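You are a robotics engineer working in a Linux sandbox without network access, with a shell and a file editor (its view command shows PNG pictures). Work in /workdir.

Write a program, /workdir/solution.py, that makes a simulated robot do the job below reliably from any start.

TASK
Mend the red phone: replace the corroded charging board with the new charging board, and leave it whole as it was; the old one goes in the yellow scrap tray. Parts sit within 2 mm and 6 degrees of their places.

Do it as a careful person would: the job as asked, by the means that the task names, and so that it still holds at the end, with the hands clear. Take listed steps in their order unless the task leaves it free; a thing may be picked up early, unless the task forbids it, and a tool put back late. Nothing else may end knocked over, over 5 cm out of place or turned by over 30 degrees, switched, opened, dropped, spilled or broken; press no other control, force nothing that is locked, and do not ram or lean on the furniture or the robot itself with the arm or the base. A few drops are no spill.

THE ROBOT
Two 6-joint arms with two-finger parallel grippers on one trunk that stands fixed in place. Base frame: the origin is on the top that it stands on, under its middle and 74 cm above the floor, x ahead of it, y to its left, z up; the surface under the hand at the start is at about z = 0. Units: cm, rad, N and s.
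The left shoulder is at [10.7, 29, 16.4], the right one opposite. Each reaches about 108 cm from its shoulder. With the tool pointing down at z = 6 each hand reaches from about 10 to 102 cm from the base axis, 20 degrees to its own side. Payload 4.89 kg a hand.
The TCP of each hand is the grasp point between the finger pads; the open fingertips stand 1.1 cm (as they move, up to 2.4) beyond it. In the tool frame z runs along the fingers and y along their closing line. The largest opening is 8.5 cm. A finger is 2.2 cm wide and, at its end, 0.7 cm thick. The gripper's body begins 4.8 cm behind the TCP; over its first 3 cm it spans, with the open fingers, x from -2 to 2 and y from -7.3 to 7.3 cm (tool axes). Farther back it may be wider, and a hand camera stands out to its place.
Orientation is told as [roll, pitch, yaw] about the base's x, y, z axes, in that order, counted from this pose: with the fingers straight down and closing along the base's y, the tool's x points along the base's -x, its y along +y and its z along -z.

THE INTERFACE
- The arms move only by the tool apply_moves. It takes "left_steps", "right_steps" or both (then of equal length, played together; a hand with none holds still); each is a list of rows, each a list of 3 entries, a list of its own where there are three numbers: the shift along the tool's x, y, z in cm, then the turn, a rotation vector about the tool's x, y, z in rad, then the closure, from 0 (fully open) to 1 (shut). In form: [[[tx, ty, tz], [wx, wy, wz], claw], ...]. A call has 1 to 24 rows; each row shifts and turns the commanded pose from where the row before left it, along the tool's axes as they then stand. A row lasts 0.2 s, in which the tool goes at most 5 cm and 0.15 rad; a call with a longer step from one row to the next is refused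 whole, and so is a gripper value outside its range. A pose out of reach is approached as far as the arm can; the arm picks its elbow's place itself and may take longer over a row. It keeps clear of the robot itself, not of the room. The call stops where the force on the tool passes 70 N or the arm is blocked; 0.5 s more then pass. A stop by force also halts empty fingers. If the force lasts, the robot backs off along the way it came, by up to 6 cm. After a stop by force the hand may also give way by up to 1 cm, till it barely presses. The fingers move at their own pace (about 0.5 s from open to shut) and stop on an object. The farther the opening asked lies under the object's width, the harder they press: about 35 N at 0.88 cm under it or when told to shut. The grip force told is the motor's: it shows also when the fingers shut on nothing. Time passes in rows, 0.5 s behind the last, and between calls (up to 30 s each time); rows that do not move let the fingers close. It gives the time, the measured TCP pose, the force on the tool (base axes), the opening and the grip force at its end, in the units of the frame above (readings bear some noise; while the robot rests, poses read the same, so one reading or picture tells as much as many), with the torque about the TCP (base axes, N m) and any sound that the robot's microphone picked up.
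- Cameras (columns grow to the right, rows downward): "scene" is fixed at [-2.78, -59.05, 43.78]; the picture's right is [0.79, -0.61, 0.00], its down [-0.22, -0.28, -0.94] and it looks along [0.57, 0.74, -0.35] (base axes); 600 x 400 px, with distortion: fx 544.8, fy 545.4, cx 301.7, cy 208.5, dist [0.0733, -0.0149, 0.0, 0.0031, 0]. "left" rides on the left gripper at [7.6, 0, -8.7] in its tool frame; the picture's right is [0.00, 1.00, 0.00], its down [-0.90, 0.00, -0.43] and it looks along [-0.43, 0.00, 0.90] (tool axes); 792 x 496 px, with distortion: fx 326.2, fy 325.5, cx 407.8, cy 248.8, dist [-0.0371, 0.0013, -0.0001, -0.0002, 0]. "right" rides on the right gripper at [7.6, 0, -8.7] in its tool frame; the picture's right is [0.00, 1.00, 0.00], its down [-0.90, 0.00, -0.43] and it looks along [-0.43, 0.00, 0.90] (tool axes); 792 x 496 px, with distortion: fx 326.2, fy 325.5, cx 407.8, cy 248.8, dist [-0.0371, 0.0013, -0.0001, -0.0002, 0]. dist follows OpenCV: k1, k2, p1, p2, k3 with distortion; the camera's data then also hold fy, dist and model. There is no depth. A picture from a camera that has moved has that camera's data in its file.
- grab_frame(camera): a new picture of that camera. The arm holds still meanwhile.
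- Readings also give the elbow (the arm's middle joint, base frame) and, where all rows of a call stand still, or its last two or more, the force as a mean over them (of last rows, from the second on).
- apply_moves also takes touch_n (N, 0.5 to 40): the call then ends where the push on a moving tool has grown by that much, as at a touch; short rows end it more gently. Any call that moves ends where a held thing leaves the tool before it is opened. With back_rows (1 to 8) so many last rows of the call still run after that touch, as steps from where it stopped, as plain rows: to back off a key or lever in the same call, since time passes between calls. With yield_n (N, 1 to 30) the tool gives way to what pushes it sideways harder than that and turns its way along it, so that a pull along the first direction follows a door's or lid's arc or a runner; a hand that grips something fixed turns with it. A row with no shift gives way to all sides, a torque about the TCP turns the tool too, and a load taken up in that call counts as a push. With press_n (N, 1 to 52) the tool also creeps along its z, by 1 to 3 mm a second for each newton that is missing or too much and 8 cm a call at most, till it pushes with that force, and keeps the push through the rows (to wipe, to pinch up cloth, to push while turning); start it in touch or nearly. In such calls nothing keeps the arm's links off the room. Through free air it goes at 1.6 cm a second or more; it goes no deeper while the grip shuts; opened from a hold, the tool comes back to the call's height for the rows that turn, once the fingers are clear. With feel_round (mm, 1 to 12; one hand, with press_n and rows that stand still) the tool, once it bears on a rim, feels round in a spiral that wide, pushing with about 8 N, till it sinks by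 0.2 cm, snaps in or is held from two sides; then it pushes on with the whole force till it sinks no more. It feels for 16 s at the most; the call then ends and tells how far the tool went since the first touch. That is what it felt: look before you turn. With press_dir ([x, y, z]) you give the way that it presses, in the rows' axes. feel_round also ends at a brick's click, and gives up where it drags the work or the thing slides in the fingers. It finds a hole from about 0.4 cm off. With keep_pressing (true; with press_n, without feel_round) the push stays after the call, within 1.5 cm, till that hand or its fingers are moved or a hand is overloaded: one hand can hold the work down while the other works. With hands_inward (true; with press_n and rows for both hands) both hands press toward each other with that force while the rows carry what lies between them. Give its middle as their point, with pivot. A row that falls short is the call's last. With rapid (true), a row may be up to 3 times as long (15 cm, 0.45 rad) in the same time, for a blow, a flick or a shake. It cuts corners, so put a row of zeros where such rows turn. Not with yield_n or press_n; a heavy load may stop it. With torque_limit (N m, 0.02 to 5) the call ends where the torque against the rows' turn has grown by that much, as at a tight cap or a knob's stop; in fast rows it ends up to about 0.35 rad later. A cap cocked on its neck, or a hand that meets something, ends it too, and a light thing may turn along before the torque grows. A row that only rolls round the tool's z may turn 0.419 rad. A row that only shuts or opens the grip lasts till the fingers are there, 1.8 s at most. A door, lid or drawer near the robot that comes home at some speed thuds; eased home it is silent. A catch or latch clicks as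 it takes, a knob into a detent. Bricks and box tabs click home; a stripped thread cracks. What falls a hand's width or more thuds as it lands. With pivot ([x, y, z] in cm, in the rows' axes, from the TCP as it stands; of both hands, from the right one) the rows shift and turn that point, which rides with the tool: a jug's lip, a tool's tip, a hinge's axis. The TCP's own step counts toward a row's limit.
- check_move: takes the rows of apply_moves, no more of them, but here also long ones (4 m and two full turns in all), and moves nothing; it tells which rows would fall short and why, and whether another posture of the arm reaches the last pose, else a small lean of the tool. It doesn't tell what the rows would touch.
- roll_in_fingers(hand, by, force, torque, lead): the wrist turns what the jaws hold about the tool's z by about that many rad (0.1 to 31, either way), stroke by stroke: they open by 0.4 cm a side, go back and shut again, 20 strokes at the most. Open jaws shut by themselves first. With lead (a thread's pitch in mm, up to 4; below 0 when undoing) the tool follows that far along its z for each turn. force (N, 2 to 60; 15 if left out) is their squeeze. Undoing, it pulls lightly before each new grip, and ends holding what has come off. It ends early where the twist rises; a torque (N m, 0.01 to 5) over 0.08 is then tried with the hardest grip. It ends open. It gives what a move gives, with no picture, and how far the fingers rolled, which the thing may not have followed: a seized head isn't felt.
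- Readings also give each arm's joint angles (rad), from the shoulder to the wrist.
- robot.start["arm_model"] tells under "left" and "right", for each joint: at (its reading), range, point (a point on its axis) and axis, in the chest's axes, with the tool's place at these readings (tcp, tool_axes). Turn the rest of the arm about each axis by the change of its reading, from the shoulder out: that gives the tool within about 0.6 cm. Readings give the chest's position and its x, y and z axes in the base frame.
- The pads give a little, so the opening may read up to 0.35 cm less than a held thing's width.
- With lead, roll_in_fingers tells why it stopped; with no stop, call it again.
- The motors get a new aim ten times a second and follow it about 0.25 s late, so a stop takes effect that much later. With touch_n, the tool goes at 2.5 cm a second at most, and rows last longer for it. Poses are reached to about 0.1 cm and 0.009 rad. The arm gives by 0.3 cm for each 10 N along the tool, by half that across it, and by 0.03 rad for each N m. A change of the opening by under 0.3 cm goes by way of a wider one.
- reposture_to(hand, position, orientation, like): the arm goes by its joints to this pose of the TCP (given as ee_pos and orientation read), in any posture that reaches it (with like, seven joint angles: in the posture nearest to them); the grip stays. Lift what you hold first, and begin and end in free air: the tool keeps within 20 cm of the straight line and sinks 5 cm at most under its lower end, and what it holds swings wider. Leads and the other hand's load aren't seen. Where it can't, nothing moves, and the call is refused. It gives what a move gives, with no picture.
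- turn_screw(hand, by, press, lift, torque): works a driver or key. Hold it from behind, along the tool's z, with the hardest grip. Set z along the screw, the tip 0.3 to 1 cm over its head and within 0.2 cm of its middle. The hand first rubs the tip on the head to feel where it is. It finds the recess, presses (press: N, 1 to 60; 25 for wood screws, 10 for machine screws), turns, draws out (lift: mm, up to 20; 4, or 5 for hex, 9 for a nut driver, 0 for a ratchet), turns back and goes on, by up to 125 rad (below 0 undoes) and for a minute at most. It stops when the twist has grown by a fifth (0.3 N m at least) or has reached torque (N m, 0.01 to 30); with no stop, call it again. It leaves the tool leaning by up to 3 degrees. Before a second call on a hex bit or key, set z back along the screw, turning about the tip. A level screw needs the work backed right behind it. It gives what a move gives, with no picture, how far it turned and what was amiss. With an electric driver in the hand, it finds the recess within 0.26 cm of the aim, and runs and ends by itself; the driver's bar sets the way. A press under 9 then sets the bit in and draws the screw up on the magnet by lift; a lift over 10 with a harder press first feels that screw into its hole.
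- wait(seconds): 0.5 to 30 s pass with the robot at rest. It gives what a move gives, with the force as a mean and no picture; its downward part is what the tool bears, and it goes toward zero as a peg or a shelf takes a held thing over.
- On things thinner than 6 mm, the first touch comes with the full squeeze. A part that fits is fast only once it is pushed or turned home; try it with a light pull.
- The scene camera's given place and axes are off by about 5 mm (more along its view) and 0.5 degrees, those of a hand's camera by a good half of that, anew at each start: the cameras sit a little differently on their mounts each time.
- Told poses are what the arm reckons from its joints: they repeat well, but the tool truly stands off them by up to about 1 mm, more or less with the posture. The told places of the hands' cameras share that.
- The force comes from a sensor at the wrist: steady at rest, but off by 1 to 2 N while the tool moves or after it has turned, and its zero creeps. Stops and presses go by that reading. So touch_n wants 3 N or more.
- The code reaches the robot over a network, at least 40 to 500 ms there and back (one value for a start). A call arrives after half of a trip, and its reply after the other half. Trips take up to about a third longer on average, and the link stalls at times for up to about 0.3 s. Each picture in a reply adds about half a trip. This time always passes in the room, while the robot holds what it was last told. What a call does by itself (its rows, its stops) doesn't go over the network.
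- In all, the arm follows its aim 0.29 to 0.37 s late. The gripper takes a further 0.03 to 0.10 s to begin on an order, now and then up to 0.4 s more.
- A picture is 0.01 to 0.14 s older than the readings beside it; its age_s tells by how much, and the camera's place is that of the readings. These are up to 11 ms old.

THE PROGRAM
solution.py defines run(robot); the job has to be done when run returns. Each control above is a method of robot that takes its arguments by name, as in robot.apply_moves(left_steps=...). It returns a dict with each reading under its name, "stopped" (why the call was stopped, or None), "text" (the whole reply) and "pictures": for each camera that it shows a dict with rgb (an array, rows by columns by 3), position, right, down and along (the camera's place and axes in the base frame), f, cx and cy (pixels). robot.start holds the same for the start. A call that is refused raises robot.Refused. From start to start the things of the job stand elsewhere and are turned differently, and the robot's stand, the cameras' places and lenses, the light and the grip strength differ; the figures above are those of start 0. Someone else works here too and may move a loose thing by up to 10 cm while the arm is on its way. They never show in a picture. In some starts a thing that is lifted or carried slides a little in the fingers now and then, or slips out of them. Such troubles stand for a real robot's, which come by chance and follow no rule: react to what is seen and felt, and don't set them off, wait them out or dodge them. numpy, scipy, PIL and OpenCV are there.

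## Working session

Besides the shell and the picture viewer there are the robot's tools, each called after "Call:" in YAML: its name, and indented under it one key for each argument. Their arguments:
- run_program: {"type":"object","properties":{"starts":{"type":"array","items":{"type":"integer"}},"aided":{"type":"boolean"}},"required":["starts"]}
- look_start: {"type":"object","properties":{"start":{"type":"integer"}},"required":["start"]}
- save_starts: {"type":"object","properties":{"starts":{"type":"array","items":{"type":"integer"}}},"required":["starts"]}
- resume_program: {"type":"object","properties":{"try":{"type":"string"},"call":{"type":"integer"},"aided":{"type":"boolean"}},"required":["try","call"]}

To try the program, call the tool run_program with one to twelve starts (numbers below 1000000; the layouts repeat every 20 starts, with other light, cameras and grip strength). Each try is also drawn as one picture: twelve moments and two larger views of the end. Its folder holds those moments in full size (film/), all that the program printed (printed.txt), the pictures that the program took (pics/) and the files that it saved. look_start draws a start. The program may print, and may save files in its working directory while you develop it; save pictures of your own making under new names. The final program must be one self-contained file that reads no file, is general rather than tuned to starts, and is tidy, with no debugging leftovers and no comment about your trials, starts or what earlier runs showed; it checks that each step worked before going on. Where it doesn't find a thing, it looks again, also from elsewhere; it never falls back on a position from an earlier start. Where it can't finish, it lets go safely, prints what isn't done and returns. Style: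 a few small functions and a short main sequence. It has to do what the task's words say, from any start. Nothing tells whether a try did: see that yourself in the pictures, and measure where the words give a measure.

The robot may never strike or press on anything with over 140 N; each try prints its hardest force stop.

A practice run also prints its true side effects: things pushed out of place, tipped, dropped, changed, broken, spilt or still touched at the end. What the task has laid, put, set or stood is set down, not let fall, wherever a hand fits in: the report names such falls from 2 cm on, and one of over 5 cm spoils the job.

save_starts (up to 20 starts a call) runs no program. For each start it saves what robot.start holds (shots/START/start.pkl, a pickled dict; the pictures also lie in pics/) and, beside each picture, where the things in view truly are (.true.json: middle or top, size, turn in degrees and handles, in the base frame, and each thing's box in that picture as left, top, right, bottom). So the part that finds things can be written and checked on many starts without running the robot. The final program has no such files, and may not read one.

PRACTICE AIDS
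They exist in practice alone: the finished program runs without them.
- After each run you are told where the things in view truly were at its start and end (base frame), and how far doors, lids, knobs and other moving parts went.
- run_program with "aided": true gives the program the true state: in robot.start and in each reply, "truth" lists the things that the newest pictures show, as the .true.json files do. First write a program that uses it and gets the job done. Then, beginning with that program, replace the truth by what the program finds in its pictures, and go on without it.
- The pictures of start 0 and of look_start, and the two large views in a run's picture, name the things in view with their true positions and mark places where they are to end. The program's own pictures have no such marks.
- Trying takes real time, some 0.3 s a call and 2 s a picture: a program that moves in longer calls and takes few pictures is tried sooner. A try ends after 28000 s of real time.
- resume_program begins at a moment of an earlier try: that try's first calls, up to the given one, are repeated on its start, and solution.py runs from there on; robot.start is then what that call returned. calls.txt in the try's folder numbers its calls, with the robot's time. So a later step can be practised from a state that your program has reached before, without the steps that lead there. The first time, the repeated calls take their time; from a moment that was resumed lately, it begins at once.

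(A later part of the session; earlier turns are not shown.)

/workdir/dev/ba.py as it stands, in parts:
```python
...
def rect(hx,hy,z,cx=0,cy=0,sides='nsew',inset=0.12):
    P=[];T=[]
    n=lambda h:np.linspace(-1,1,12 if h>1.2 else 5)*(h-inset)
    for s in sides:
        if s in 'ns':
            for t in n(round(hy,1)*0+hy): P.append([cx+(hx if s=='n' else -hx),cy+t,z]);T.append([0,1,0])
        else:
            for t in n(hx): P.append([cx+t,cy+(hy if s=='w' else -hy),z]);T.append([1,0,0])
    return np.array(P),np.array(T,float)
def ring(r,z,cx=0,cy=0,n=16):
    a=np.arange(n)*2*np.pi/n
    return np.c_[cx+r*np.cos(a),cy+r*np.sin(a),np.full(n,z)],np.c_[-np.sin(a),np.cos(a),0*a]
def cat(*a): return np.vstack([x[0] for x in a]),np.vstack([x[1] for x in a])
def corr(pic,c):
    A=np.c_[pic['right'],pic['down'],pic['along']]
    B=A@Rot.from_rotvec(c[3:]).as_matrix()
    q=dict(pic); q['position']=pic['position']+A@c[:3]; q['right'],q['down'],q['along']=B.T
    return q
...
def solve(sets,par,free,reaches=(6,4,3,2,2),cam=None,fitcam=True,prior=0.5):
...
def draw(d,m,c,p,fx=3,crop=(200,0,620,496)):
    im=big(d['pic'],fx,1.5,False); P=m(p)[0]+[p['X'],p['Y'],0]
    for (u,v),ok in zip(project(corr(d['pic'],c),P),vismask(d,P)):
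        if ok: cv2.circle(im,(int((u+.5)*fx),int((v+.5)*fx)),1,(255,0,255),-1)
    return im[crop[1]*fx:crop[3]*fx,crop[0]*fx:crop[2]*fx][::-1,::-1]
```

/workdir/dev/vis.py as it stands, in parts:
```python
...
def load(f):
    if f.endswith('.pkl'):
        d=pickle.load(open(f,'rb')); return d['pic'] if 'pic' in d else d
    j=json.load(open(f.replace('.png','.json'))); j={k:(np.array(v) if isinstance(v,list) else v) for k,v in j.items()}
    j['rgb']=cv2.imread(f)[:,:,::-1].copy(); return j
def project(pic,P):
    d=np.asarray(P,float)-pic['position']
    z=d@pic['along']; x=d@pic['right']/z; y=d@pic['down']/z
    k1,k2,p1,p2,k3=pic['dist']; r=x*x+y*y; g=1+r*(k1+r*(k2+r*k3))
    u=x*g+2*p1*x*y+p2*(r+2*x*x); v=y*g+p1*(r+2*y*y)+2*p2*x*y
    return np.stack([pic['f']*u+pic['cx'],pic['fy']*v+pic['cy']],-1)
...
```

View /workdir/dev/o.png

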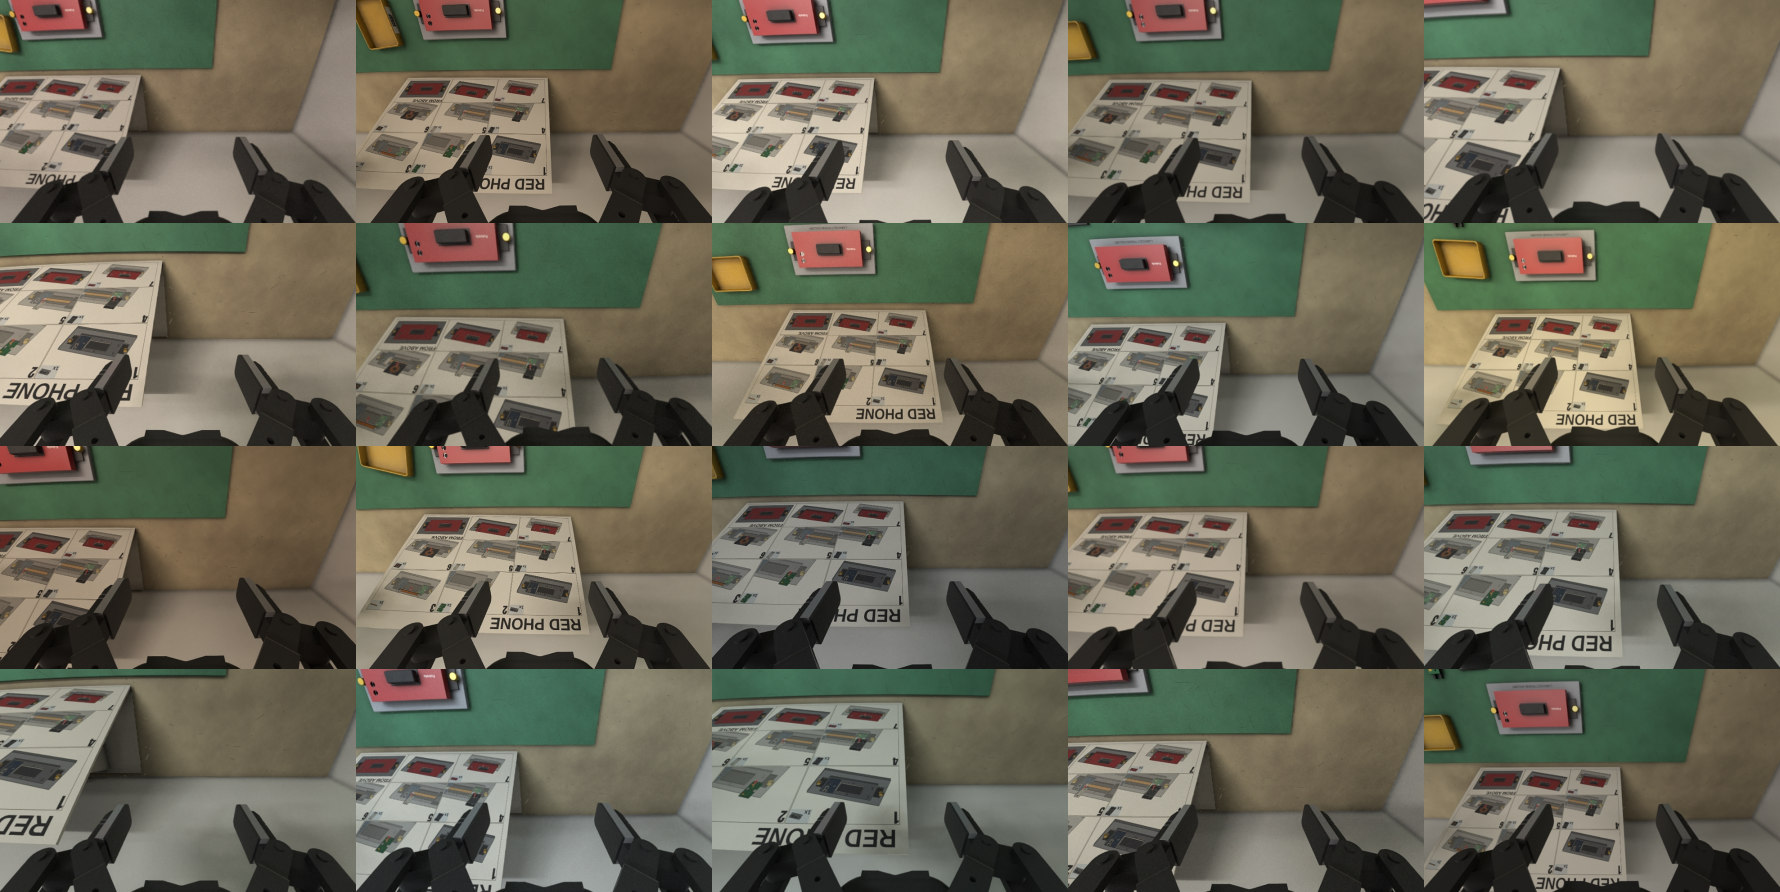

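```bash
cd /workdir; cat > dev/ba2.py <<'E'
from ba import *
c,p=pickle.load(open('dev/ba1.pkl','rb'))
p.update(b_z=1.9,b_x=-11,b_y=-23,b_hx=2.6,b_hy=1.4,pad_x=1.7,pad_y=-0.74,pad_hx=0.31,pad_hy=0.36,so_y=-0.89,so_hx=0.47,so_hy=0.28,ho_x=1.9,ho_y=0.5,ho_r=0.19,po_y=1.1,po_hx=0.39,po_hy=0.29,
  f_z=3.35,f_hx=0.61,cap_z=3.7,cap1=5.13,cap2=-4.6,cap_hx=0.64,cap_hy=0.5,
  ha_z=5.4,ha_y=0.4,ha_hx=1.0,ha_hy=2.8,pl_z=4.25,pl_hx=1.2,pl_hy=3.0,pl_y=0.4)
def board(p,new=True):
    x,y,z=p['b_x'],p['b_y'],p['b_z']
    a=[rect(p['b_hx'],p['b_hy'],z,x,y),rect(p['so_hx'],p['so_hy'],z,x,y+p['so_y'])]+[rect(p['pad_hx'],p['pad_hy'],z,x+s*p['pad_x'],y+p['pad_y']) for s in(1,-1)]
    if new: a+=[ring(p['ho_r'],z,x+s*p['ho_x'],y+p['ho_y'],8) for s in(1,-1)]+[rect(p['po_hx'],p['po_hy'],z,x,y+p['po_y'])]
    return cat(*a)
c,p,ds=solve([(f'003_start0/new{k}',board) for k in range(2)],p,'b_z b_x b_y b_hx b_hy pad_x pad_y pad_hx pad_hy so_y so_hx so_hy ho_x ho_y ho_r po_y po_hx po_hy'.split(),cam=c,fitcam=False,reaches=(3,2,2))
p.update(b_x=0.06,b_y=6.1,b_z=3.2)
old=lambda p:board(p,False)
c,p,ds=solve([('008_start0/oabove',old),('008_start0/o_pre',old)],p,'b_z b_x b_y b_hx b_hy pad_x pad_y pad_hx pad_hy so_y so_hx so_hy'.split(),cam=c,fitcam=False,reaches=(3,2,2))
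flex=lambda p:cat(rect(p['f_hx'],3.6,p['f_z'],0,0.25,'ns'),*[rect(p['cap_hx'],p['cap_hy'],p['cap_z'],0,p[k]) for k in('cap1','cap2')])
c,p,ds=solve([(f,flex) for f in('005_start0/c0','005_start0/c1','006_start0/flex_pre','007_start0/p_grip')],p,'f_z f_hx cap_z cap1 cap2 cap_hx cap_hy'.split(),cam=c,fitcam=False,reaches=(3,2,2))
ha=lambda p:cat(rect(p['ha_hx'],p['ha_hy'],p['ha_z'],0,p['ha_y']),rect(p['pl_hx'],p['pl_hy'],p['pl_z'],0,p['pl_y']))
sets=[(f'003_start0/top{k}',ha) for k in range(3)]+[('004_start0/pre',ha)]
c,p,ds=solve(sets,p,'ha_z ha_y ha_hx ha_hy pl_z pl_hx pl_hy pl_y'.split(),cam=c,fitcam=False,reaches=(4,3,2,2))
cv2.imwrite('dev/o.png',np.hstack([draw(*ds[i],c,p,2) for i in (0,1)]))
import matplotlib
def L(f): return pickle.load(open('runs/'+f+'.pkl','rb'))
P=np.array([p['X'],p['Y'],0])
def col(f,name,pts):
    pic=corr(L(f)['pic'],c); im=pic['rgb'].astype(float); m=(im[...,1]>1.2*im[...,0])&(im[...,1]>1.05*im[...,2]); mat=np.median(im[m],0)
    uv=project(pic,P+np.array(pts)).round().astype(int); v=cv2.blur(im,(3,3))[uv[:,1],uv[:,0]]*np.array([60,110,80])/mat
    print(f,name,mat,v.round().astype(int).tolist())
for f in('003_start0/top0','004_start0/pre'): col(f,'shell red/handle',[[2,0,4.2],[-2,-5,4.2],[0,0,5.4]])
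for f in('004_start0/in0','004_start0/in1','005_start0/coil_pre'): col(f,'copper,coil,cover,cover,spk,grille,plate,blue',[[1.4,0.4,3.8],[0,-2.5,3.8],[0,-4.7,3.9],[1.1,-4.7,3.9],[1.9,5.4,3.9],[0,6.5,3.9],[4.8,0,1.6],[-2.6,-4.6,3.2]])
for f in('005_start0/c0','005_start0/c1'): col(f,'flex,cap,cap,gold,green,body',[[0.35,0,3.35],[0,5.1,3.7],[0,-4.6,3.7],[1.75,5.35,3.2],[1.1,5.2,3.2],[2.7,2,2.8]])
for f in('003_start0/new0','003_start0/new1'): col(f,'gold,gold,green,socket,port',[[-9.3,-23.74,1.9],[-12.7,-23.74,1.9],[-9.8,-22,1.9],[-11,-23.9,1.9],[-11,-21.9,1.9]])
col('003_start0/top0','tray',[[3.4,-19.3,1.2],[3.4,-15,1.2]])
E
sed -i '/import matplotlib/d' dev/ba2.py; python dev/ba2.py
```

```text
cam [0.0171, -0.1341, 0.2161, -0.0013, -0.0031, -0.0002] median res 0.124
{'b_z': 1.934, 'b_x': -11.028, 'b_y': -22.972, 'b_hx': 2.598, 'b_hy': 1.397, 'pad_x': 1.698, 'pad_y': -0.749, 'pad_hx': 0.313, 'pad_hy': 0.365, 'so_y': -0.905, 'so_hx': 0.48, 'so_hy': 0.288, 'ho_x': 1.895, 'ho_y': 0.499, 'ho_r': 0.187, 'po_y': 1.084, 'po_hx': 0.397, 'po_hy': 0.276}
cam [0.0171, -0.1341, 0.2161, -0.0013, -0.0031, -0.0002] median res 0.223
{'b_z': 3.135, 'b_x': 0.036, 'b_y': 6.143, 'b_hx': 2.615, 'b_hy': 1.418, 'pad_x': 1.72, 'pad_y': -0.735, 'pad_hx': 0.311, 'pad_hy': 0.367, 'so_y': -0.903, 'so_hx': 0.468, 'so_hy': 0.274}
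cam [0.0171, -0.1341, 0.2161, -0.0013, -0.0031, -0.0002] median res 0.411
{'f_z': 3.216, 'f_hx': 0.611, 'cap_z': 3.669, 'cap1': 5.153, 'cap2': -4.624, 'cap_hx': 0.619, 'cap_hy': 0.489}Traceback (most recent call last):
  File "/workdir/dev/ba2.py", line 19, in <module>
    c,p,ds=solve(sets,p,'ha_z ha_y ha_hx ha_hy pl_z pl_hx pl_hy pl_y'.split(),cam=c,fitcam=False,reaches=(4,3,2,2))
           ~~~~~^^^^^^^^^^^^^^^^^^^^^^^^^^^^^^^^^^^^^^^^^^^^^^^^^^^^^^^^^^^^^^^^^^^^^^^^^^^^^^^^^^^^^^^^^^^^^^^^^^^
  File "/workdir/dev/ba.py", line 59, in solve
    res=least_squares(f,x,loss='cauchy',f_scale=max(0.4,reach/5),max_nfev=12); x=res.x
    return func(*args, **kwargs)
    vector_fun = VectorFunction(
        fun_wrapped,
    ...<6 lines>...
        workers=workers
    )
    self.J, dct = approx_derivative(
                  ~~~~~~~~~~~~~~~~~^
        self.fun_wrapped, self.x, f0=self.f, **finite_diff_options
        ^^^^^^^^^^^^^^^^^^^^^^^^^^^^^^^^^^^^^^^^^^^^^^^^^^^^^^^^^^
    )
    ^
    J, _nfev = _dense_difference(fun_wrapped, x0, f0, h,
               ~~~~~~~~~~~~~~~~~^^^^^^^^^^^^^^^^^^^^^^^^
                             use_one_sided, method,
                             ^^^^^^^^^^^^^^^^^^^^^^
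                             mf)
                             ^^^
    df = [f_eval - f0 for f_eval in f_evals]
                                    ^^^^^^^
    f = np.atleast_1d(self.fun(x, *self.args, **self.kwargs))
                      ~~~~~~~~^^^^^^^^^^^^^^^^^^^^^^^^^^^^^^
    return np.atleast_1d(self.fun(x))
                         ~~~~~~~~^^^
    return self.f(x, *self.args, **self.kwargs)
           ~~~~~~^^^^^^^^^^^^^^^^^^^^^^^^^^^^^^
  File "/workdir/dev/ba.py", line 57, in f
    r.append(w*((project(corr(d['pic'],c),m(p)[0]+[p['X'],p['Y'],0])-uv)*n).sum(1))
                 ~~~~~~~~~~~~~~~~~~~~~~~~~~~~~~~~~~~~~~~~~~~~~~~~~~~^~~
ValueError: operands could not be broadcast together with shapes (82,2) (68,2) 
```

View /workdir/dev/o.png

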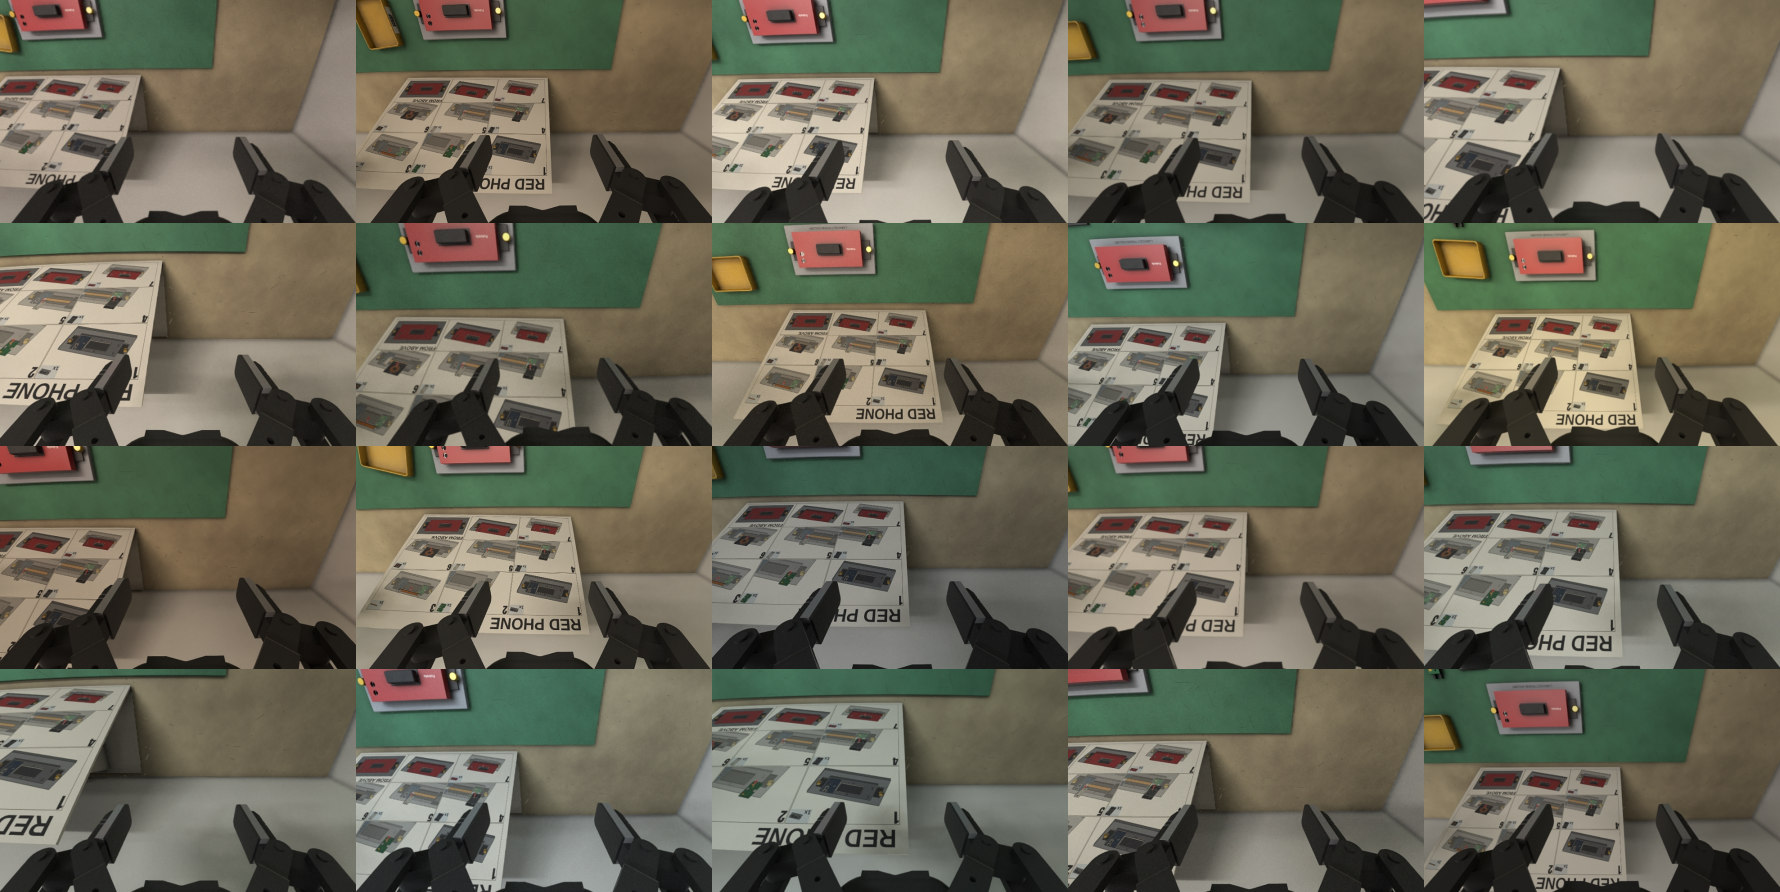

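```bash
cd /workdir; sed -i 's/12 if h>1.2 else 5/12 if h>1.7 else 5/' dev/ba.py; python dev/ba2.py
```

```text
cam [0.0171, -0.1341, 0.2161, -0.0013, -0.0031, -0.0002] median res 0.117
{'b_z': 1.942, 'b_x': -11.03, 'b_y': -22.972, 'b_hx': 2.596, 'b_hy': 1.396, 'pad_x': 1.697, 'pad_y': -0.748, 'pad_hx': 0.313, 'pad_hy': 0.365, 'so_y': -0.905, 'so_hx': 0.479, 'so_hy': 0.288, 'ho_x': 1.894, 'ho_y': 0.499, 'ho_r': 0.187, 'po_y': 1.083, 'po_hx': 0.397, 'po_hy': 0.276}
cam [0.0171, -0.1341, 0.2161, -0.0013, -0.0031, -0.0002] median res 0.195
{'b_z': 3.135, 'b_x': 0.033, 'b_y': 6.143, 'b_hx': 2.618, 'b_hy': 1.418, 'pad_x': 1.719, 'pad_y': -0.735, 'pad_hx': 0.313, 'pad_hy': 0.367, 'so_y': -0.903, 'so_hx': 0.471, 'so_hy': 0.274}
cam [0.0171, -0.1341, 0.2161, -0.0013, -0.0031, -0.0002] median res 0.411
{'f_z': 3.216, 'f_hx': 0.611, 'cap_z': 3.669, 'cap1': 5.153, 'cap2': -4.624, 'cap_hx': 0.619, 'cap_hy': 0.489}
cam [0.0171, -0.1341, 0.2161, -0.0013, -0.0031, -0.0002] median res 0.279
{'ha_z': 5.328, 'ha_y': 0.421, 'ha_hx': 0.954, 'ha_hy': 2.844, 'pl_z': 4.243, 'pl_hx': 1.265, 'pl_hy': 3.096, 'pl_y': 0.504}
003_start0/top0 shell red/handle [61. 98. 75.] [[124, 58, 56], [142, 81, 78], [50, 57, 54]]
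004_start0/pre shell red/handle [ 63. 100.  77.] [[111, 45, 43], [146, 72, 70], [40, 47, 44]]
004_start0/in0 copper,coil,cover,cover,spk,grille,plate,blue [ 69. 110.  84.] [[131, 99, 54], [64, 75, 73], [144, 170, 162], [133, 157, 149], [43, 50, 47], [110, 130, 125], [114, 135, 132], [80, 98, 101]]
004_start0/in1 copper,coil,cover,cover,spk,grille,plate,blue [ 71. 112.  86.] [[130, 101, 56], [59, 70, 68], [120, 143, 134], [124, 146, 137], [48, 56, 53], [113, 134, 129], [116, 139, 134], [60, 77, 84]]
005_start0/coil_pre copper,coil,cover,cover,spk,grille,plate,blue [ 73. 115.  89.] [[91, 74, 48], [47, 56, 54], [83, 98, 91], [90, 107, 96], [43, 51, 47], [101, 120, 114], [85, 101, 97], [52, 69, 77]]
005_start0/c0 flex,cap,cap,gold,green,body [ 72. 114.  87.] [[163, 123, 46], [112, 132, 120], [116, 138, 130], [131, 126, 46], [37, 105, 65], [72, 87, 84]]
005_start0/c1 flex,cap,cap,gold,green,body [ 70. 113.  86.] [[170, 126, 48], [119, 137, 126], [124, 144, 137], [129, 121, 44], [37, 93, 58], [66, 77, 75]]
003_start0/new0 gold,gold,green,socket,port [61. 97. 75.] [[169, 164, 60], [141, 134, 49], [47, 107, 69], [24, 28, 27], [145, 169, 154]]
003_start0/new1 gold,gold,green,socket,port [58. 92. 71.] [[102, 98, 34], [160, 156, 60], [38, 114, 69], [34, 41, 39], [127, 150, 141]]
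003_start0/top0 tray [61. 98. 75.] [[153, 143, 59], [138, 125, 53]]
```

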